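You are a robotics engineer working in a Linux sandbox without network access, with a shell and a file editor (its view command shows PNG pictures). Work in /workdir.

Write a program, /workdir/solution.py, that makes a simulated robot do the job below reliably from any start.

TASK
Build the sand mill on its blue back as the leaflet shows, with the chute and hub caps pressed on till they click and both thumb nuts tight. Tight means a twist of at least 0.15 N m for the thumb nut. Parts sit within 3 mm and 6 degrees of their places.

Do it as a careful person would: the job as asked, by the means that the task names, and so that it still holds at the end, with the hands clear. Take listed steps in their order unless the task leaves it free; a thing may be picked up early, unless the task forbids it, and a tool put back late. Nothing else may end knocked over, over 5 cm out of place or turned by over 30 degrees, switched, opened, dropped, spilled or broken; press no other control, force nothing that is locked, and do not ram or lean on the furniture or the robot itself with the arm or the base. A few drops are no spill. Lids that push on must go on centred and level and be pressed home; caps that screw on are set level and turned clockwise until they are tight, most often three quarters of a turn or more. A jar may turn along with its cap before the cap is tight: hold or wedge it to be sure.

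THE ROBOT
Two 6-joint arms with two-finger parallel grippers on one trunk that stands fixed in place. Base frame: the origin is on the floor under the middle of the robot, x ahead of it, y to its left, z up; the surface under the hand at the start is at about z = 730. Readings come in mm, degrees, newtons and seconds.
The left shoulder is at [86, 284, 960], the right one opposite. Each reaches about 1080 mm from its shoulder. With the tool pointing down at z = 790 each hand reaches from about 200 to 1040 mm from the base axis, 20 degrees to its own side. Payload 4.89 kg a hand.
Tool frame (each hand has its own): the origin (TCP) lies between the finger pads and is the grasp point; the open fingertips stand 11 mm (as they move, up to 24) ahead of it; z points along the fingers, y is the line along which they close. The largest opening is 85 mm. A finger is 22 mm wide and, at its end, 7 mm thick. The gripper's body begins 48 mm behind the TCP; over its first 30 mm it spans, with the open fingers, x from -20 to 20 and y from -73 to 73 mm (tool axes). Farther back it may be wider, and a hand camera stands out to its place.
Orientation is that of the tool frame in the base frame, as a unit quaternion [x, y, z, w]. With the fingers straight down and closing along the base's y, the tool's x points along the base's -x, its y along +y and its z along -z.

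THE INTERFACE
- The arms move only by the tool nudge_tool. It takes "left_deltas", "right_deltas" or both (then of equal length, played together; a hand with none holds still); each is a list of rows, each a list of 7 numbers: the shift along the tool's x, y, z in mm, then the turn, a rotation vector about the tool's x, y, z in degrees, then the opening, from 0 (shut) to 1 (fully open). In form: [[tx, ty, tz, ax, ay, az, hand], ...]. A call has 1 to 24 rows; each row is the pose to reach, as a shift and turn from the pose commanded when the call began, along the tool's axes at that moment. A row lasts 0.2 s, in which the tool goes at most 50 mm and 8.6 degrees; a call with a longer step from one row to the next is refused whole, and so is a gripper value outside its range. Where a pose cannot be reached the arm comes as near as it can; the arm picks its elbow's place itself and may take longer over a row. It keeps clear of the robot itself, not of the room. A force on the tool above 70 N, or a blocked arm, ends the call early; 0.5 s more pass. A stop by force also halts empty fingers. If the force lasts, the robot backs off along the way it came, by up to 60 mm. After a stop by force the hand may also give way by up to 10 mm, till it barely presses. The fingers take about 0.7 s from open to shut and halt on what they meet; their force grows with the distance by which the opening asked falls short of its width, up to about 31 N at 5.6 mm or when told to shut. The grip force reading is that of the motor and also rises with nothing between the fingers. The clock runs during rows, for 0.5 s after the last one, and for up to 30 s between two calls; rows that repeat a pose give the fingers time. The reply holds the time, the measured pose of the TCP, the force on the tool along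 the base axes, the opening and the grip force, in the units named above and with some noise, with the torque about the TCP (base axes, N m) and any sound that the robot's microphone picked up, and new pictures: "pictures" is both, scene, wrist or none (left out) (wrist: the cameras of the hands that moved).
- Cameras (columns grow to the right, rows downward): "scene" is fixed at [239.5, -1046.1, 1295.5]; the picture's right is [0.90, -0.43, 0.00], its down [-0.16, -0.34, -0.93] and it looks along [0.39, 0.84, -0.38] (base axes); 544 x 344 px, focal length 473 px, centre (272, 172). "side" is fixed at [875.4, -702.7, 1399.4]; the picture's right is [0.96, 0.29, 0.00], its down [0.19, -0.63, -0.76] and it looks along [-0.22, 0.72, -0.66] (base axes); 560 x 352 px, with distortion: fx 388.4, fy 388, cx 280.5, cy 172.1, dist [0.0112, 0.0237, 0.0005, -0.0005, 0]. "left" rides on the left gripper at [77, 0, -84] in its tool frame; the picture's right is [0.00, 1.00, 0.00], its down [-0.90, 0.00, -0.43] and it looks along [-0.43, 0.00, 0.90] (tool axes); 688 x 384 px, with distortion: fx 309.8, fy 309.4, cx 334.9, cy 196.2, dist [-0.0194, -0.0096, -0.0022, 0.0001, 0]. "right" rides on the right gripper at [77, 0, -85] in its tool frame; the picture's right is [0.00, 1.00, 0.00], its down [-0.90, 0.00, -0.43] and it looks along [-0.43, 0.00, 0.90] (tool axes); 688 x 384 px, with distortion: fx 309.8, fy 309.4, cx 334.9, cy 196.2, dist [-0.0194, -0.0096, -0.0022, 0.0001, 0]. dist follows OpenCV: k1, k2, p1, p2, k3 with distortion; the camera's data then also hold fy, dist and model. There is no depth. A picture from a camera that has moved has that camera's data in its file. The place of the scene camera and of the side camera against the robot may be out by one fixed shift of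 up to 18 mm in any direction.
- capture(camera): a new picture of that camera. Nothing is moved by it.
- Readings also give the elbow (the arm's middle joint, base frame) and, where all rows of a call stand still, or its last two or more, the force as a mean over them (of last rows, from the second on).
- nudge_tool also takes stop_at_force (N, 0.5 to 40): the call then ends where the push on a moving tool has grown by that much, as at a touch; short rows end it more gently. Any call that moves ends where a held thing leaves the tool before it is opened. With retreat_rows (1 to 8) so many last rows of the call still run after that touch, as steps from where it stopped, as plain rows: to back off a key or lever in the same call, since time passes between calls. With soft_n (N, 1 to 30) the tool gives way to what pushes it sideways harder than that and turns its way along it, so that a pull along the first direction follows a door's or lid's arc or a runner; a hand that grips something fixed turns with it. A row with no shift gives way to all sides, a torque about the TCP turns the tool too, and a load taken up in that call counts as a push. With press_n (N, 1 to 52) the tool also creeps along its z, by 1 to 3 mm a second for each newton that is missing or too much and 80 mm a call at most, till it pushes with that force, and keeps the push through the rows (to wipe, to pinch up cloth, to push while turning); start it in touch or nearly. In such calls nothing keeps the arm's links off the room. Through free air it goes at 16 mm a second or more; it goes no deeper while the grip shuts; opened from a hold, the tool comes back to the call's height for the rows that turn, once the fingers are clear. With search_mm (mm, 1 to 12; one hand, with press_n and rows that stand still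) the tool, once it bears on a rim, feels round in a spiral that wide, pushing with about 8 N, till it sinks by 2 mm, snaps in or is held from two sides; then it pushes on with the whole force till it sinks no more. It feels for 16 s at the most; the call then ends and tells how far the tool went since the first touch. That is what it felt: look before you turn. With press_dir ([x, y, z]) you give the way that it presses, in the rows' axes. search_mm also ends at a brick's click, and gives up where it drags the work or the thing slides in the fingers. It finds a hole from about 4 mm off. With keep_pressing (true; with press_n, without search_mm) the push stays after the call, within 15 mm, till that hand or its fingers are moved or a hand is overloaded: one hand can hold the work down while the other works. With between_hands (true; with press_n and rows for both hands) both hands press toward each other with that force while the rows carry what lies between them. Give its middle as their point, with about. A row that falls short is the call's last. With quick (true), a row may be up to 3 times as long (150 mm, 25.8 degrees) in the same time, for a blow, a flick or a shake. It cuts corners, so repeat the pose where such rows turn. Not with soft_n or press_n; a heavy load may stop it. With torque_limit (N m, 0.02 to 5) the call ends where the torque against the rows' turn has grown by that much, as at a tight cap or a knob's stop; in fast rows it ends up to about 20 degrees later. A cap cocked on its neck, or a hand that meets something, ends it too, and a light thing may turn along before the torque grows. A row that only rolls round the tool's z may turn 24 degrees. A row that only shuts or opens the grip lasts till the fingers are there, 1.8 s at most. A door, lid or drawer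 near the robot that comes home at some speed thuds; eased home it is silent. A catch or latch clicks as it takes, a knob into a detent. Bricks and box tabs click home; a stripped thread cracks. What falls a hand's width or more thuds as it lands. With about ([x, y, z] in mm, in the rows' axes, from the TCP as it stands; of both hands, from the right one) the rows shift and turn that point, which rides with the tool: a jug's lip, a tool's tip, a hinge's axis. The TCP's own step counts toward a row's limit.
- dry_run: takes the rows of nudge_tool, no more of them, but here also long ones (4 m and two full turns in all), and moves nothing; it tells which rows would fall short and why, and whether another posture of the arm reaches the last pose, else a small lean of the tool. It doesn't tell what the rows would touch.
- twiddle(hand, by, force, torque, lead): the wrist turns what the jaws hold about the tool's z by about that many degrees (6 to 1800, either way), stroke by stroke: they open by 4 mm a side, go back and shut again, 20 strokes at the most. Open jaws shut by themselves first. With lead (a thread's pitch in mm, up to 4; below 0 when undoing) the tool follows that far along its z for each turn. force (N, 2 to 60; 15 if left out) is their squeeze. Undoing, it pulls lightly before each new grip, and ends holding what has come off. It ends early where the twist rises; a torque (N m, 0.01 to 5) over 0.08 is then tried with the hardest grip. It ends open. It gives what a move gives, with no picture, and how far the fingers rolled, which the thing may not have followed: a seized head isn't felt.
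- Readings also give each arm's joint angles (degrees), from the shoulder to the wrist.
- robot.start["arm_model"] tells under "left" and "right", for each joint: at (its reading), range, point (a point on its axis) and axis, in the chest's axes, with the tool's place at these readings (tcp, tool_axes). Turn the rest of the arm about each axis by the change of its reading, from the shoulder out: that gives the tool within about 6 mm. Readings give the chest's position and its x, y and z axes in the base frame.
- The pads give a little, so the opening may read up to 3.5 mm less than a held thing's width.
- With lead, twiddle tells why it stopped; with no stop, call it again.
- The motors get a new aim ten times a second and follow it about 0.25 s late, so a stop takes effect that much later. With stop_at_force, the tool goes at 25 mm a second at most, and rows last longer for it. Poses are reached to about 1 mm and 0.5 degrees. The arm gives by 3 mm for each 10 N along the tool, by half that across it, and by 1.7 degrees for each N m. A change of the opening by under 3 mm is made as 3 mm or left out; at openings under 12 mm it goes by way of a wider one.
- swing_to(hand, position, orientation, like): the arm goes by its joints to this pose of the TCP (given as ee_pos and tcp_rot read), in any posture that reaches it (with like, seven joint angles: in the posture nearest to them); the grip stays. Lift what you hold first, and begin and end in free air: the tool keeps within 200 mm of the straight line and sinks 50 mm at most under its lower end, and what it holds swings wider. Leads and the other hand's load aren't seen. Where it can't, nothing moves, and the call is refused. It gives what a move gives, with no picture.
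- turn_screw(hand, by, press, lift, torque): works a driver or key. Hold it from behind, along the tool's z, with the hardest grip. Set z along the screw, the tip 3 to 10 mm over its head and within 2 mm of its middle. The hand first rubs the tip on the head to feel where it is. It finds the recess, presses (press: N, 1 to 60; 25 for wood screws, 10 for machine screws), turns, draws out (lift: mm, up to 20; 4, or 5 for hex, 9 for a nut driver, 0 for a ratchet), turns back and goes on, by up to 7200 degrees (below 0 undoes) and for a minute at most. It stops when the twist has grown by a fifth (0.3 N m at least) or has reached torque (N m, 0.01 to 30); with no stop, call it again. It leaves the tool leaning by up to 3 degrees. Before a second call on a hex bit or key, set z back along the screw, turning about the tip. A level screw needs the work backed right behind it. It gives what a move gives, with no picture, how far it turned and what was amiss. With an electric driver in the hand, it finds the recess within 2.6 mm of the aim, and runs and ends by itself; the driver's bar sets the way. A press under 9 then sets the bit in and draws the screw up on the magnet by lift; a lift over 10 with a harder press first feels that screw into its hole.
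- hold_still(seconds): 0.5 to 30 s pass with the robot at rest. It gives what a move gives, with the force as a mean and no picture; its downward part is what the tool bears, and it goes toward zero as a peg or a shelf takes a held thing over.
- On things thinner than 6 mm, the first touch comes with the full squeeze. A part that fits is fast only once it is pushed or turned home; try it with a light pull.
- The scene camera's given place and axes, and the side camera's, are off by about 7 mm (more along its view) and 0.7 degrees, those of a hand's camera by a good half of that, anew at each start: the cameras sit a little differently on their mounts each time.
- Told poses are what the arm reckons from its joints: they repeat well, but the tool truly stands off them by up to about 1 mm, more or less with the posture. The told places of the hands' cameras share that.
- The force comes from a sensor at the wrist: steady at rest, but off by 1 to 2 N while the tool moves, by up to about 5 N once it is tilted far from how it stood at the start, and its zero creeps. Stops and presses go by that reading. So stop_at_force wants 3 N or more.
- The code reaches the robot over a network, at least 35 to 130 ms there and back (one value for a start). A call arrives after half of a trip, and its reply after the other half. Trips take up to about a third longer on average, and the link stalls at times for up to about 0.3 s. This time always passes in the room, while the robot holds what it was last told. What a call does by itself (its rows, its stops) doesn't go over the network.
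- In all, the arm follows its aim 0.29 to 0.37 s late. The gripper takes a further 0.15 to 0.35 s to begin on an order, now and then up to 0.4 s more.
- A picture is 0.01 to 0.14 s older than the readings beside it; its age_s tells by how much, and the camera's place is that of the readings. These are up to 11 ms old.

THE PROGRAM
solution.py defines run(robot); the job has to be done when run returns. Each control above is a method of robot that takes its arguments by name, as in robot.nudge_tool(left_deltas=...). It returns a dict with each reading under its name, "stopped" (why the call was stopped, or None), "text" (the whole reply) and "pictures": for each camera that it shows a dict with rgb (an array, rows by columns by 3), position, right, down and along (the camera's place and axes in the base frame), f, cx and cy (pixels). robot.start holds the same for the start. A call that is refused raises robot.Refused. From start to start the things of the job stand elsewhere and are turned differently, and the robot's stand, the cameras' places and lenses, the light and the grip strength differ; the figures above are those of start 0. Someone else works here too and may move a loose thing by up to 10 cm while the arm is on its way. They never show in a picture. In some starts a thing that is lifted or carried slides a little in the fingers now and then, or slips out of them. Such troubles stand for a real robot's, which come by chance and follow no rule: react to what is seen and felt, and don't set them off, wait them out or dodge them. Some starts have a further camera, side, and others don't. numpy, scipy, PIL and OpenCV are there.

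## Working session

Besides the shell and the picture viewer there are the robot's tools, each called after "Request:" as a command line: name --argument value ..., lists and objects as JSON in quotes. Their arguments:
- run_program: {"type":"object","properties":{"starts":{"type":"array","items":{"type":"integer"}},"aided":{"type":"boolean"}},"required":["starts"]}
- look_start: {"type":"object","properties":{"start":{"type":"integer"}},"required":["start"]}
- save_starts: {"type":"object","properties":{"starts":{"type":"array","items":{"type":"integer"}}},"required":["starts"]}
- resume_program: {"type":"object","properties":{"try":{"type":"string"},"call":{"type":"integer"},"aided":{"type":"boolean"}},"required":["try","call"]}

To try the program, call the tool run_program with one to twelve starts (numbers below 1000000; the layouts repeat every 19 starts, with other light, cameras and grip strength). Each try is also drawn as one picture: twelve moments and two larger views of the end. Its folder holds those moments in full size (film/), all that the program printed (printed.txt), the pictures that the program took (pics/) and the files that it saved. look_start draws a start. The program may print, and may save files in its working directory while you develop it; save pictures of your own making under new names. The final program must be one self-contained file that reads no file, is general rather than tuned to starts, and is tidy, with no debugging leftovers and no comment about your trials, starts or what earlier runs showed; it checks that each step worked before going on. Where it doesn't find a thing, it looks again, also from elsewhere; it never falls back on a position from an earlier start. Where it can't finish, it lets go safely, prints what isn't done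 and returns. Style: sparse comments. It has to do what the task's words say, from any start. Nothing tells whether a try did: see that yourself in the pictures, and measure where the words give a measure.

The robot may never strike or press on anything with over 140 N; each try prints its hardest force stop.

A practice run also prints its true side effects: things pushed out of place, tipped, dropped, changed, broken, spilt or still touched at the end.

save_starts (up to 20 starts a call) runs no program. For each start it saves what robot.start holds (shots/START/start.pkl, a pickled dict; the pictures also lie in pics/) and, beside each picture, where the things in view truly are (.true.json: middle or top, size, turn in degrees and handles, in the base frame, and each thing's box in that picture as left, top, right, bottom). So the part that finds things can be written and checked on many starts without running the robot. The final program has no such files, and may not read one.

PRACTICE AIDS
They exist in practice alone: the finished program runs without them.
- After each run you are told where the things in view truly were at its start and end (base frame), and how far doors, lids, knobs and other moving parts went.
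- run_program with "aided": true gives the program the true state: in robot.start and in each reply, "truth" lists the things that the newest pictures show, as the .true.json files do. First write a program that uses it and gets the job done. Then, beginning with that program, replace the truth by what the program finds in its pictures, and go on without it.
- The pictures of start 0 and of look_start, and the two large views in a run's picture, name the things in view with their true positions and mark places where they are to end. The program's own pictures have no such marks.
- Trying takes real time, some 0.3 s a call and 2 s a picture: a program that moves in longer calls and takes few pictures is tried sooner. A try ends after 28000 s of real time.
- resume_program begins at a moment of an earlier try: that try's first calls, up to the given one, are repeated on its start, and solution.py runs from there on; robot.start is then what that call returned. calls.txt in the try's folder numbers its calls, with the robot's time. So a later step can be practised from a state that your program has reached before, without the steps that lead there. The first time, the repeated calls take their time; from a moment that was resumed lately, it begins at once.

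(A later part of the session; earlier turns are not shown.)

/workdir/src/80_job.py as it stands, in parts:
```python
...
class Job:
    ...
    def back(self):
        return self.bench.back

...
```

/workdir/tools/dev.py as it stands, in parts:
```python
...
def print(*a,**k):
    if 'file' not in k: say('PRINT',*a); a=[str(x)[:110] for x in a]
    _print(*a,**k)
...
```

View /workdir/runs/039_start3000/film.png

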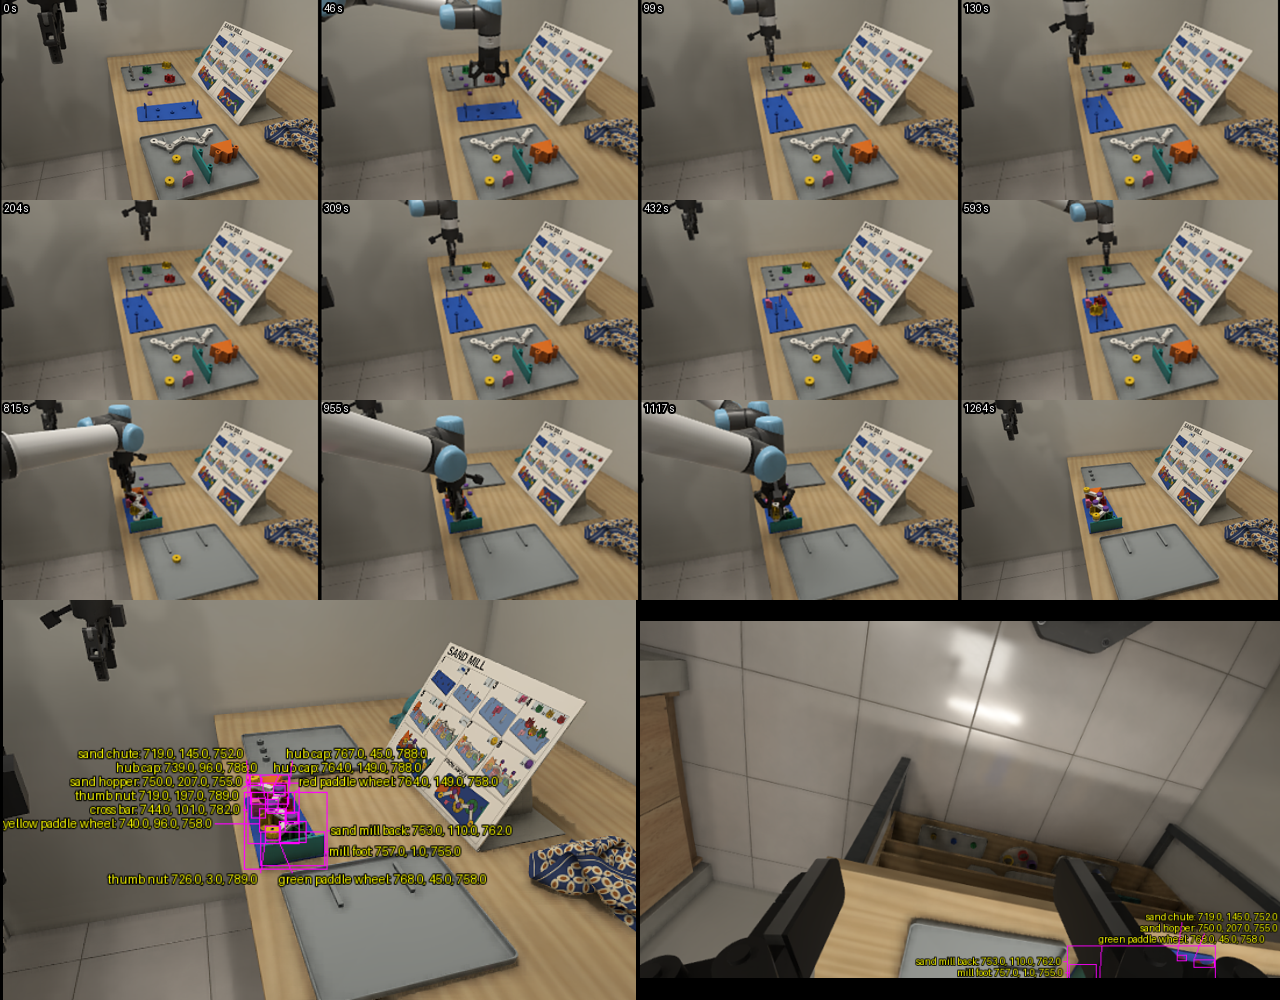

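```bash
cd /workdir; cat > tools/endcheck.py <<'E'
import numpy as np
# back, bar, red, yellow, green, hopper, foot, chute, caps, nuts (as reported at the end of run 039)
D = {
3000: ((753,110,2),(744,101,2),(764,149),(740,96),(768,45),(750,207,2),(757,1,2),(719,145,1),[(764,149),(739,96),(767,45)],[(726,3),(719,197)]),
3001: ((737,16,-8),(727,8,-8),(755,53),(721,4),(740,-51),(751,112,-8),(722,-93,-8),(710,56,-8),[(740,-51),(755,52),(722,4)],[(692,-85),(719,107)]),
3002: ((729,-16,-79),(720,-8,-78),(769,-20),(713,-5),(668,-41),(824,4,-78),(622,-37,-78),(758,23,-80),[(770,-19),(668,-40),(714,-4)],[(619,-7),(809,32)]),
3003: ((732,92,38),(730,79,38),(718,131),(730,73),(782,48),(673,169,38),(799,6,38),(684,101,37),[(718,129),(782,47),(730,72)],[(772,-10),(654,143)]),
3004: ((742,22,39),(741,9,39),(728,60),(741,2),(793,-21),(682,97,39),(812,-63,39),(694,29,39),[(794,-22),(741,2),(728,59)],[(785,-80),(663,71)]),
3005: ((554,452,90),(563,443,90),(517,464),(569,438),(620,464),(458,452,90),(664,452,90),(519,420,90),[(516,464),(568,438),(620,464)],[(660,421),(466,421)]),
3006: ((764,79,41),(761,66,41),(748,116),(763,60),(816,38),(699,152,41),(836,-3,41),(715,84,41),[(815,38),(761,59),(747,116)],[(810,-21),(682,125)]),
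3007: ((724,-34,95),(733,-43,95),(685,-25),(739,-47),(788,-17),(627,-42,94),(832,-25,94),(691,-70,95),[(738,-47),(788,-17),(684,-26)],[(832,-57),(639,-72)]),
3008: ((720,69,56),(721,56,56),(695,101),(724,49),(781,43),(639,124,56),(811,9,56),(672,62,56),[(780,42),(723,50),(694,100)],[(629,93),(790,-15)]),
3009: ((746,101,12),(738,91,12),(750,141),(736,85),(771,39),(726,196,11),(768,-6,12),(707,129,11),[(735,85),(749,141),(771,40)],[(698,181),(737,-9)]),
3010: ((770,110,13),(763,99,13),(773,150),(760,93),(797,49),(748,204,13),(796,3,13),(730,137,13),[(774,149),(760,93),(797,48)],[(764,0),(720,188)]),
3011: ((724,41,66),(728,29,66),(694,67),(731,22),(789,25),(635,80,66),(824,-4,66),(678,26,66),[(789,25),(731,22),(694,67)],[(808,-31),(631,49)]),
}
B = np.array([(12, 38), (-14, -14), (12, -66)]); P = np.array([(-31, 88), (-31, -106)])
def loc(back, p):
    a = np.radians(back[2]); d = np.array(p[:2], float) - back[:2]
    return np.array([np.cos(a)*d[0] + np.sin(a)*d[1], -np.sin(a)*d[0] + np.cos(a)*d[1]])
mean = {i: np.median([loc(v[0], v[i]) for v in D.values()], 0) for i in (1, 5, 6, 7)}
print('middles of bar, hopper, foot, chute in the back frame', {i: m.round(1) for i, m in mean.items()})
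for s, v in D.items():
    b = v[0]; n = np.linalg.norm
    w = max(n(loc(b, v[2+i]) - B[i]) for i in range(3))
    c = max(n(loc(b, p) - B, axis=1).min() for p in v[8]); t = max(n(loc(b, p) - P, axis=1).min() for p in v[9])
    o = max(n(loc(b, v[i]) - mean[i]) for i in mean); y = max(abs(v[i][2] - b[2]) for i in mean)
    print(s, f'wheels {w:.1f} caps {c:.1f} nuts {t:.1f} others {o:.1f} yaw {y}')
E
python tools/endcheck.py; ls runs/039_start3006/pics | tail -4; ls runs/039_start3006/film; cat tools/sheet.py
```

```text
middles of bar, hopper, foot, chute in the back frame {1: array([-9.5, -8.6]), 5: array([ 0.2, 97.1]), 6: array([   0.2, -109.2]), 7: array([-32.7,  35.9])}
3000 wheels 0.9 caps 0.7 nuts 0.3 others 0.3 yaw 1
3001 wheels 1.3 caps 0.8 nuts 0.6 others 1.0 yaw 0
3002 wheels 1.6 caps 2.1 nuts 1.2 others 1.8 yaw 1
3003 wheels 1.7 caps 0.5 nuts 1.0 others 0.9 yaw 1
3004 wheels 1.1 caps 1.2 nuts 0.5 others 1.2 yaw 0
3005 wheels 1.0 caps 0.0 nuts 0.0 others 1.1 yaw 0
3006 wheels 1.0 caps 1.6 nuts 0.9 others 1.6 yaw 0
3007 wheels 1.0 caps 1.3 nuts 1.4 others 1.0 yaw 1
3008 wheels 1.0 caps 1.4 nuts 1.1 others 1.0 yaw 0
3009 wheels 1.0 caps 1.2 nuts 0.7 others 0.9 yaw 1
3010 wheels 0.8 caps 1.1 nuts 0.8 others 1.4 yaw 0
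3011 wheels 0.5 caps 0.5 nuts 0.6 others 0.8 yaw 0
709_left.json
709_left.png
716_left.json
716_left.png
00_0s.png
01_45s.png
02_95s.png
03_139s.png
04_200s.png
05_275s.png
06_378s.png
07_527s.png
08_723s.png
09_850s.png
10_994s.png
11_1156s.png
import sys,cv2,numpy as np
out=sys.argv[1]; cols=int(sys.argv[2]); sc=float(sys.argv[3]); fs=sys.argv[4:]
ims=[cv2.imread(f) for f in fs]
h=max(i.shape[0] for i in ims); w=max(i.shape[1] for i in ims)
rows=(len(ims)+cols-1)//cols
S=np.zeros((rows*h,cols*w,3),np.uint8)
for k,i in enumerate(ims):
    S[(k//cols)*h:(k//cols)*h+i.shape[0],(k%cols)*w:(k%cols)*w+i.shape[1]]=i
    cv2.putText(S,fs[k][-32:],((k%cols)*w+3,(k//cols)*h+14),0,0.45,(0,0,255),1)
if sc!=1: S=cv2.resize(S,None,fx=sc,fy=sc,interpolation=cv2.INTER_CUBIC if sc>1 else cv2.INTER_AREA)
cv2.imwrite(out,S)
```

```bash
cd /workdir; python - <<'E'
import cv2, glob, numpy as np
rows=[]
for s in range(3000,3012):
    f=sorted(glob.glob(f'runs/039_start{s}/pics/*_*t.png'), key=lambda n:int(n.split('/')[-1].split('_')[0]))[-1]
    i=cv2.imread(f); i=cv2.resize(i,(516,288),interpolation=cv2.INTER_AREA); cv2.putText(i,str(s),(4,18),0,.6,(0,0,255),2); rows.append(i)
cv2.imwrite('v/end039.png',np.vstack([np.hstack(rows[k:k+3]) for k in range(0,12,3)]))
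E
grep -c capture runs/039_*/calls.txt
```

```text
runs/039_start3000/calls.txt:141
runs/039_start3001/calls.txt:121
runs/039_start3002/calls.txt:129
runs/039_start3003/calls.txt:123
runs/039_start3004/calls.txt:119
runs/039_start3005/calls.txt:120
runs/039_start3006/calls.txt:150
runs/039_start3007/calls.txt:122
runs/039_start3008/calls.txt:122
runs/039_start3009/calls.txt:128
runs/039_start3010/calls.txt:123
runs/039_start3011/calls.txt:125
```

View /workdir/v/end039.png

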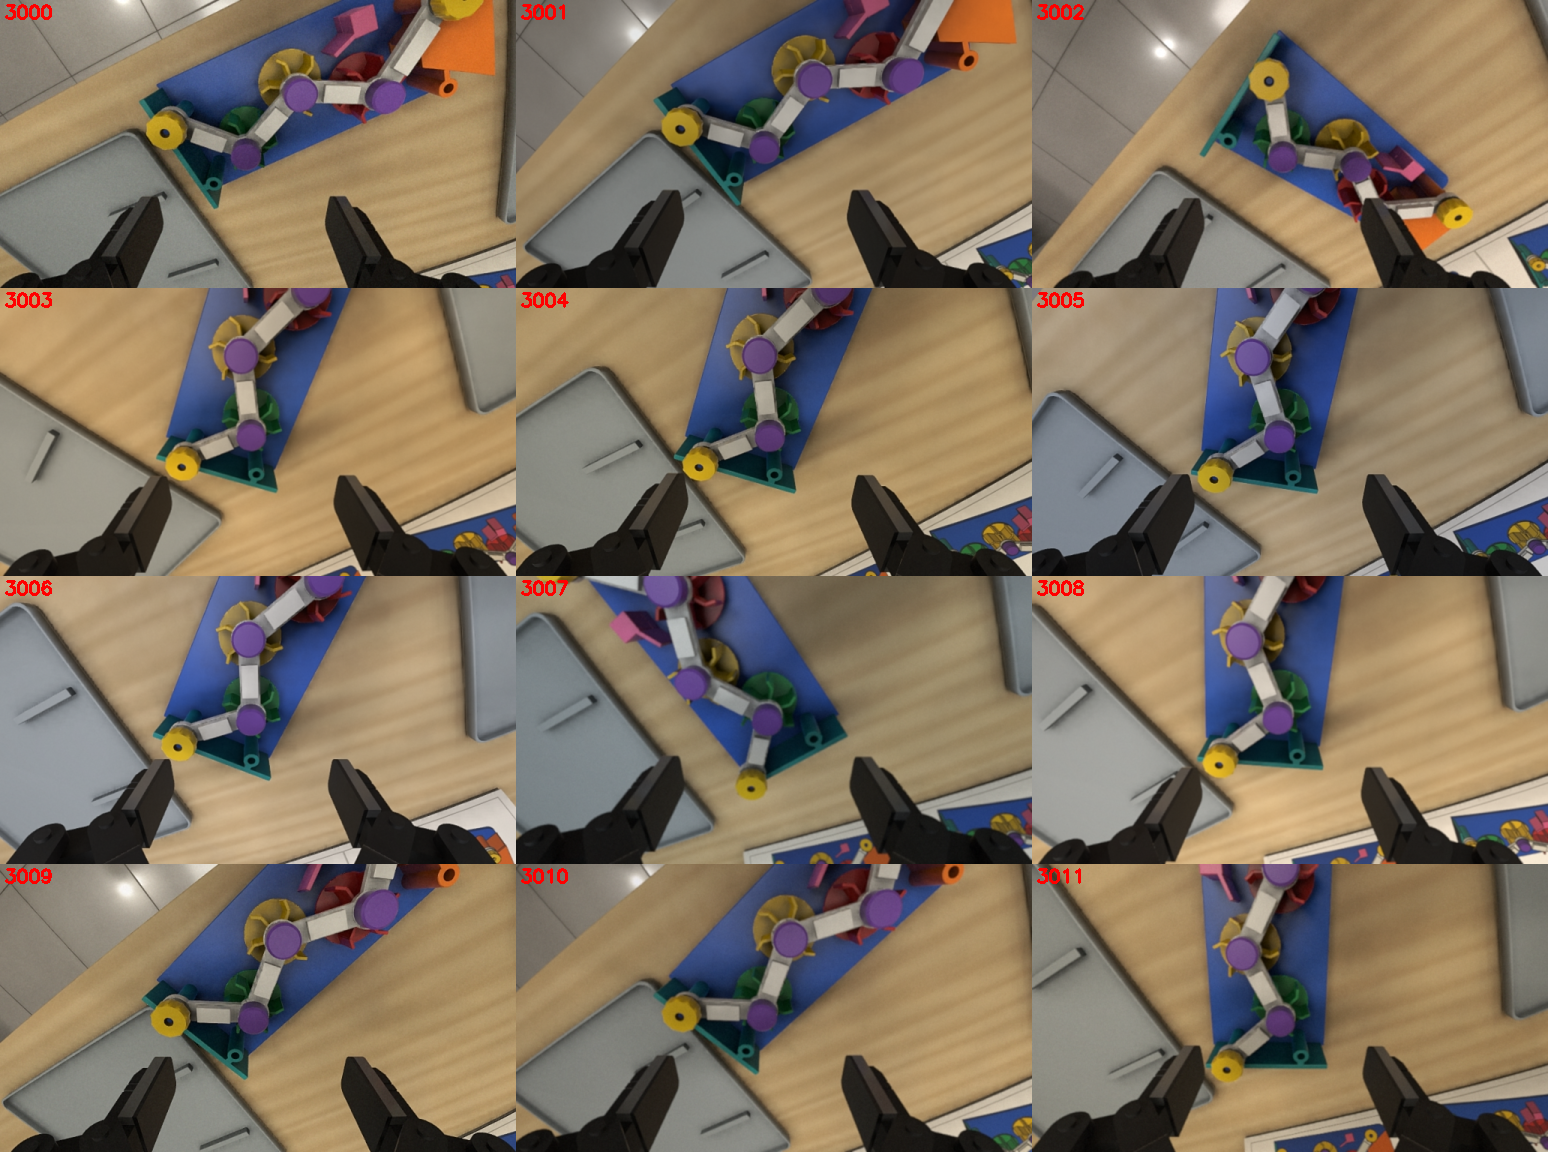

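```bash
cd /workdir; python - <<'E'
import cv2, glob, numpy as np
def sheet(s, sel, out, cols, w=200):
    fs=sorted(glob.glob(f'runs/039_start{s}/pics/*_*t.png'), key=lambda n:int(n.split('/')[-1].split('_')[0]))[sel]
    ims=[]
    for f in fs:
        i=cv2.imread(f)[40:384,150:530]; i=cv2.resize(i,(w,int(w*344/380)),interpolation=cv2.INTER_AREA); cv2.putText(i,f.split('/')[-1][:-4],(2,12),0,.42,(0,0,255),1); ims.append(i)
    ims+= [ims[0]*0]*(-len(ims)%cols)
    cv2.imwrite(out,np.vstack([np.hstack(ims[k:k+cols]) for k in range(0,len(ims),cols)]))
    print(len(fs))
sheet(3006, slice(18,None), 'v/a3006.png', 14, 128)
sheet(3000, slice(18,54), 'v/a3000.png', 9, 170)
E
grep -n "#" solution.py | cut -c1-150; head -20 solution.py
```

```text
134
36
18:# Geometry: poses are 4 x 4 matrices, lengths are mm, angles are degrees.
232:# The kit. Each part's frame is at its underside and is turned like the back's when it is built in.
299:# The parts that are the same either way up.
301:# How to set a tumbled part down, the best way first: upright, aslant so that it tips upright, or on a handier side.
314:# How high over its seat each part first meets what it goes on.
317:# How high over its seat a part may stand once it has gone on, before it is pressed or screwed down.
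320:# The parts that are too low to be gripped over a tray's rim.
322:# How far a part may sit off its seat: three shifts, three turns.
340:# The hand.
366:# The hand's corners, and a ring that takes in the wrist however it is rolled.
422:# Holds for tumbled parts. Their places are frames that have to lie between the pads, which shut along y.
436:# Seeing: shapes are fitted to the edges in the hands' pictures.
620:# Finding: a shape's outline is matched with the patches of its colour.
939:# Finding a part that has fallen, and may lie any way up.
1101:# Moving.
1104:LINK = 60  # the radius of the arm's links
1105:GIVE = .52  # mm that the arm yields for each newton
1336:# What is known of the table and the things on it.
1605:# Planning.
1607:DROP = 6  # how high over the floor a tumbled part may be when the fingers touch down
1819:    if rest[2, 2] < .5:  # a part on its side is taken from the top's end, which has to face the arm
1838:# The job.
1840:TIGHT, FIRM = .15, .27  # N m: the least twist for a nut, and the one aimed for
1841:ROLL = 165  # how far the wrist turns to either side
1842:THREAD = 6  # how high over its seat a nut meets the thread
1843:NUT_GRIP = 59.5  # the fingertips' height while they turn a nut, just over the bar's ribs
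1844:# Offsets with which to try a seat; the camera tells least along its view.
1847:# Rounds of views to search from: ahead of a tray's middle, outward of it, and the distance.
1850:PATIENCE = 12  # the most close searches for one step
1873:    # Getting about.
1936:    # Looking.
2064:    # Taking a part.
2277:    # Building a part in.
2354:            if arm.force[2] < idle - 2 and part.kind in STANDOFF:  # it has caught, and the mill hangs on it
2454:    # The thumb nuts.
2555:    # The whole.
"""Builds the sand mill on its blue back, in the order of the leaflet."""
import contextlib
import copy
import functools
import itertools

import cv2
import numpy as np
from scipy import fft, ndimage, optimize
from scipy.spatial import cKDTree
from scipy.spatial.transform import Rotation

HANDS = ('left', 'right')
UP = np.array([0., 0., 1.])
TABLE = 730.


# Geometry: poses are 4 x 4 matrices, lengths are mm, angles are degrees.

def frame(p=(0, 0, 0), R=np.eye(3)):
```

View /workdir/v/a3006.png

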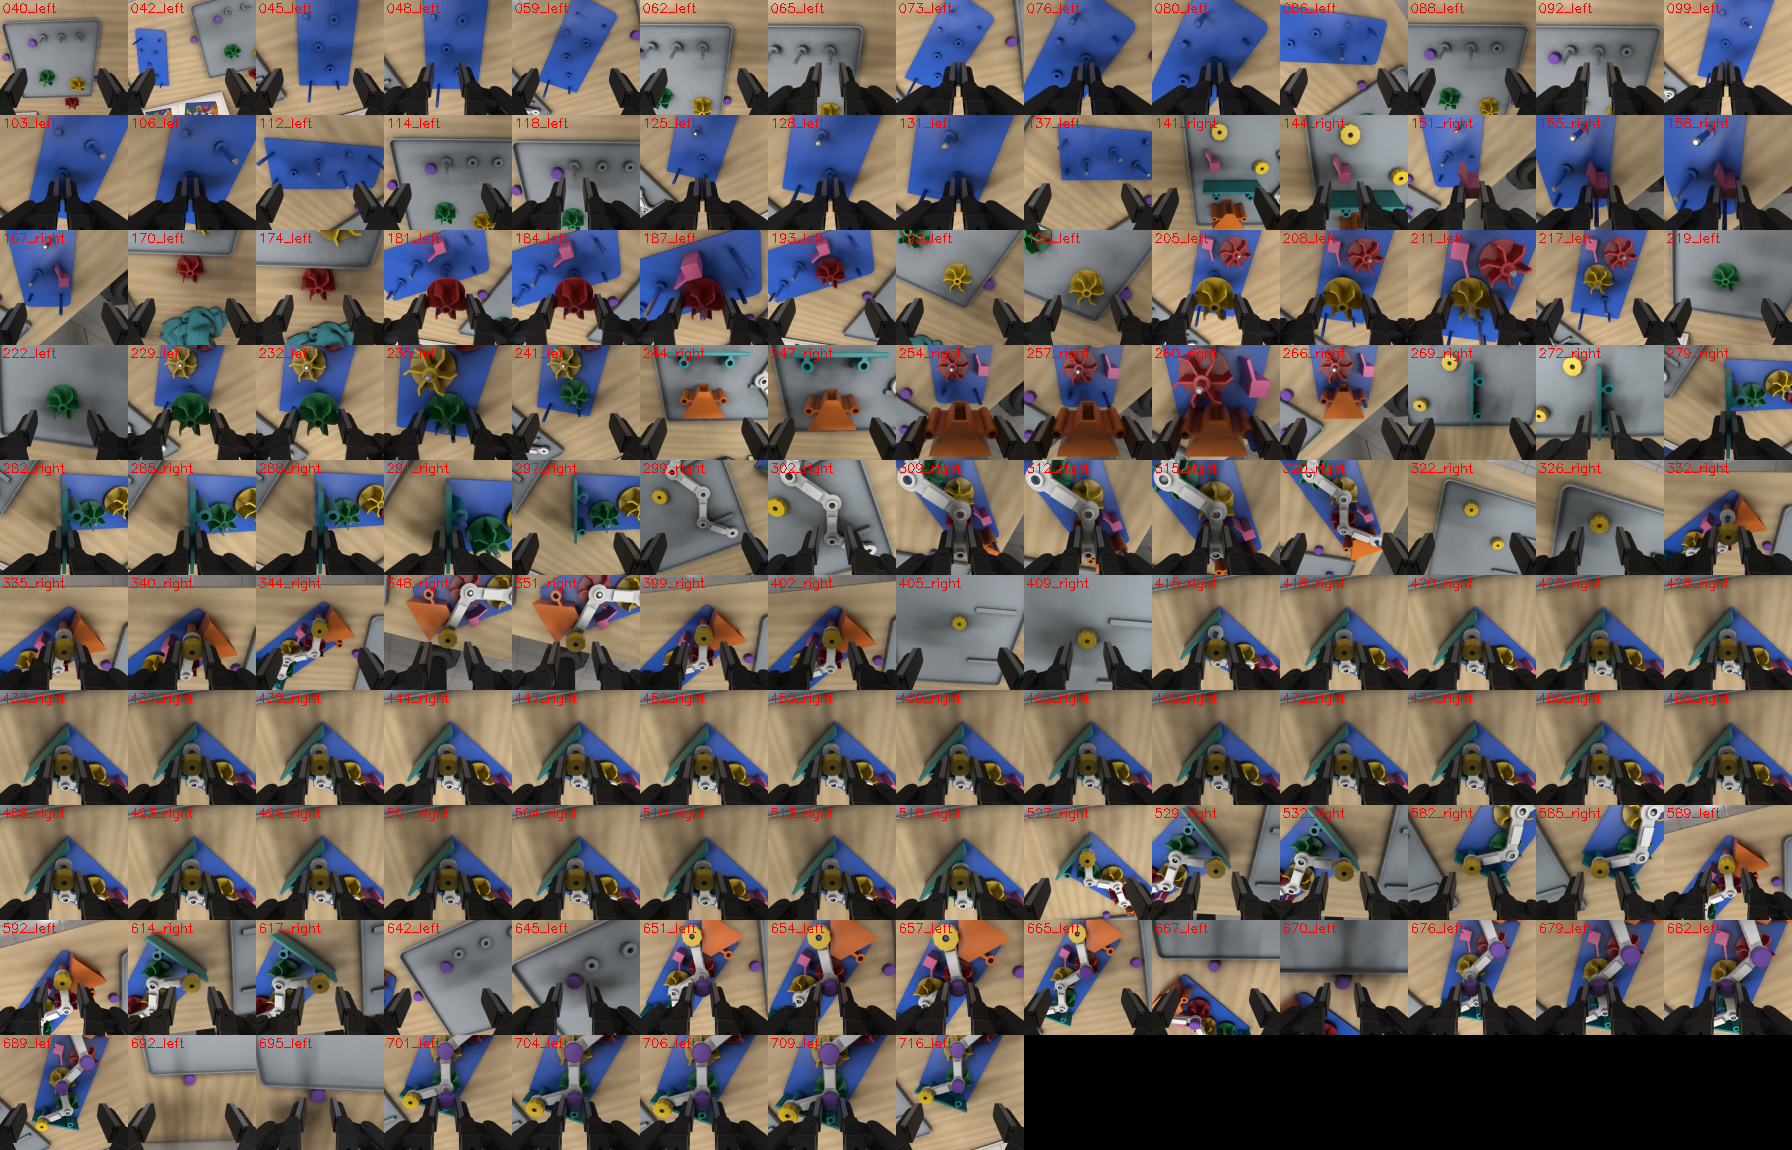

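View /workdir/v/a3000.png

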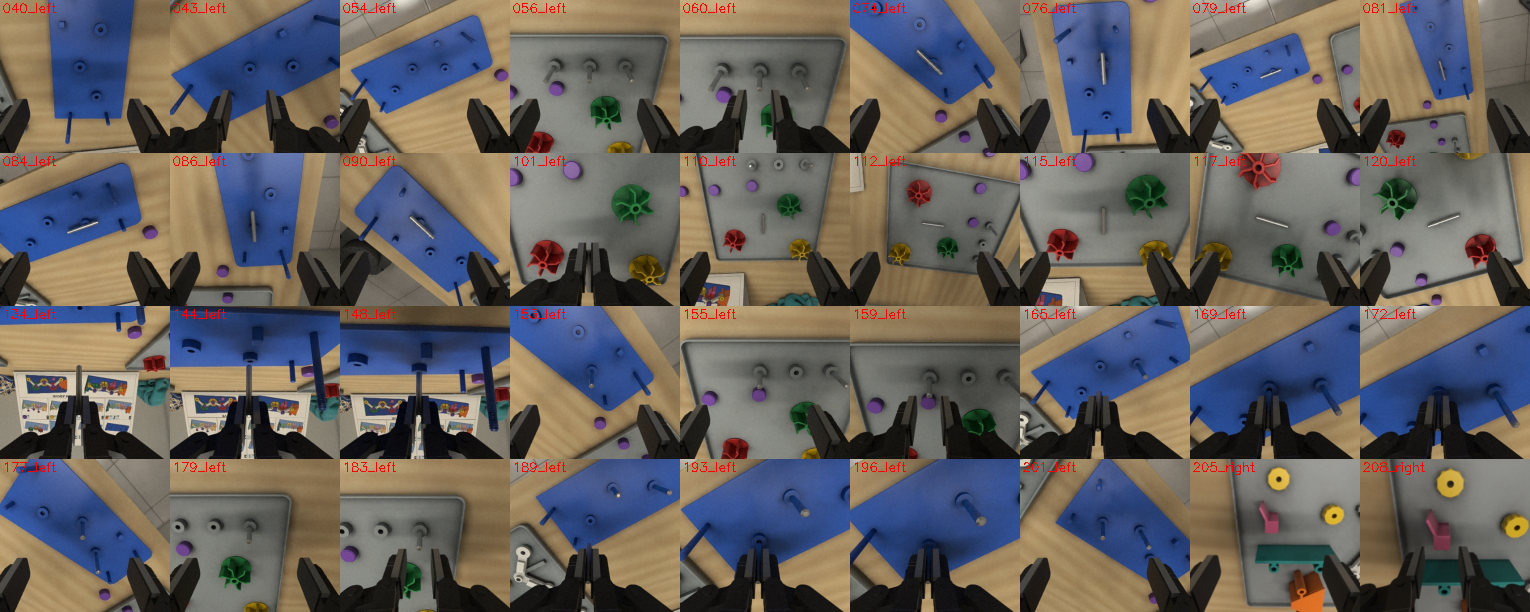

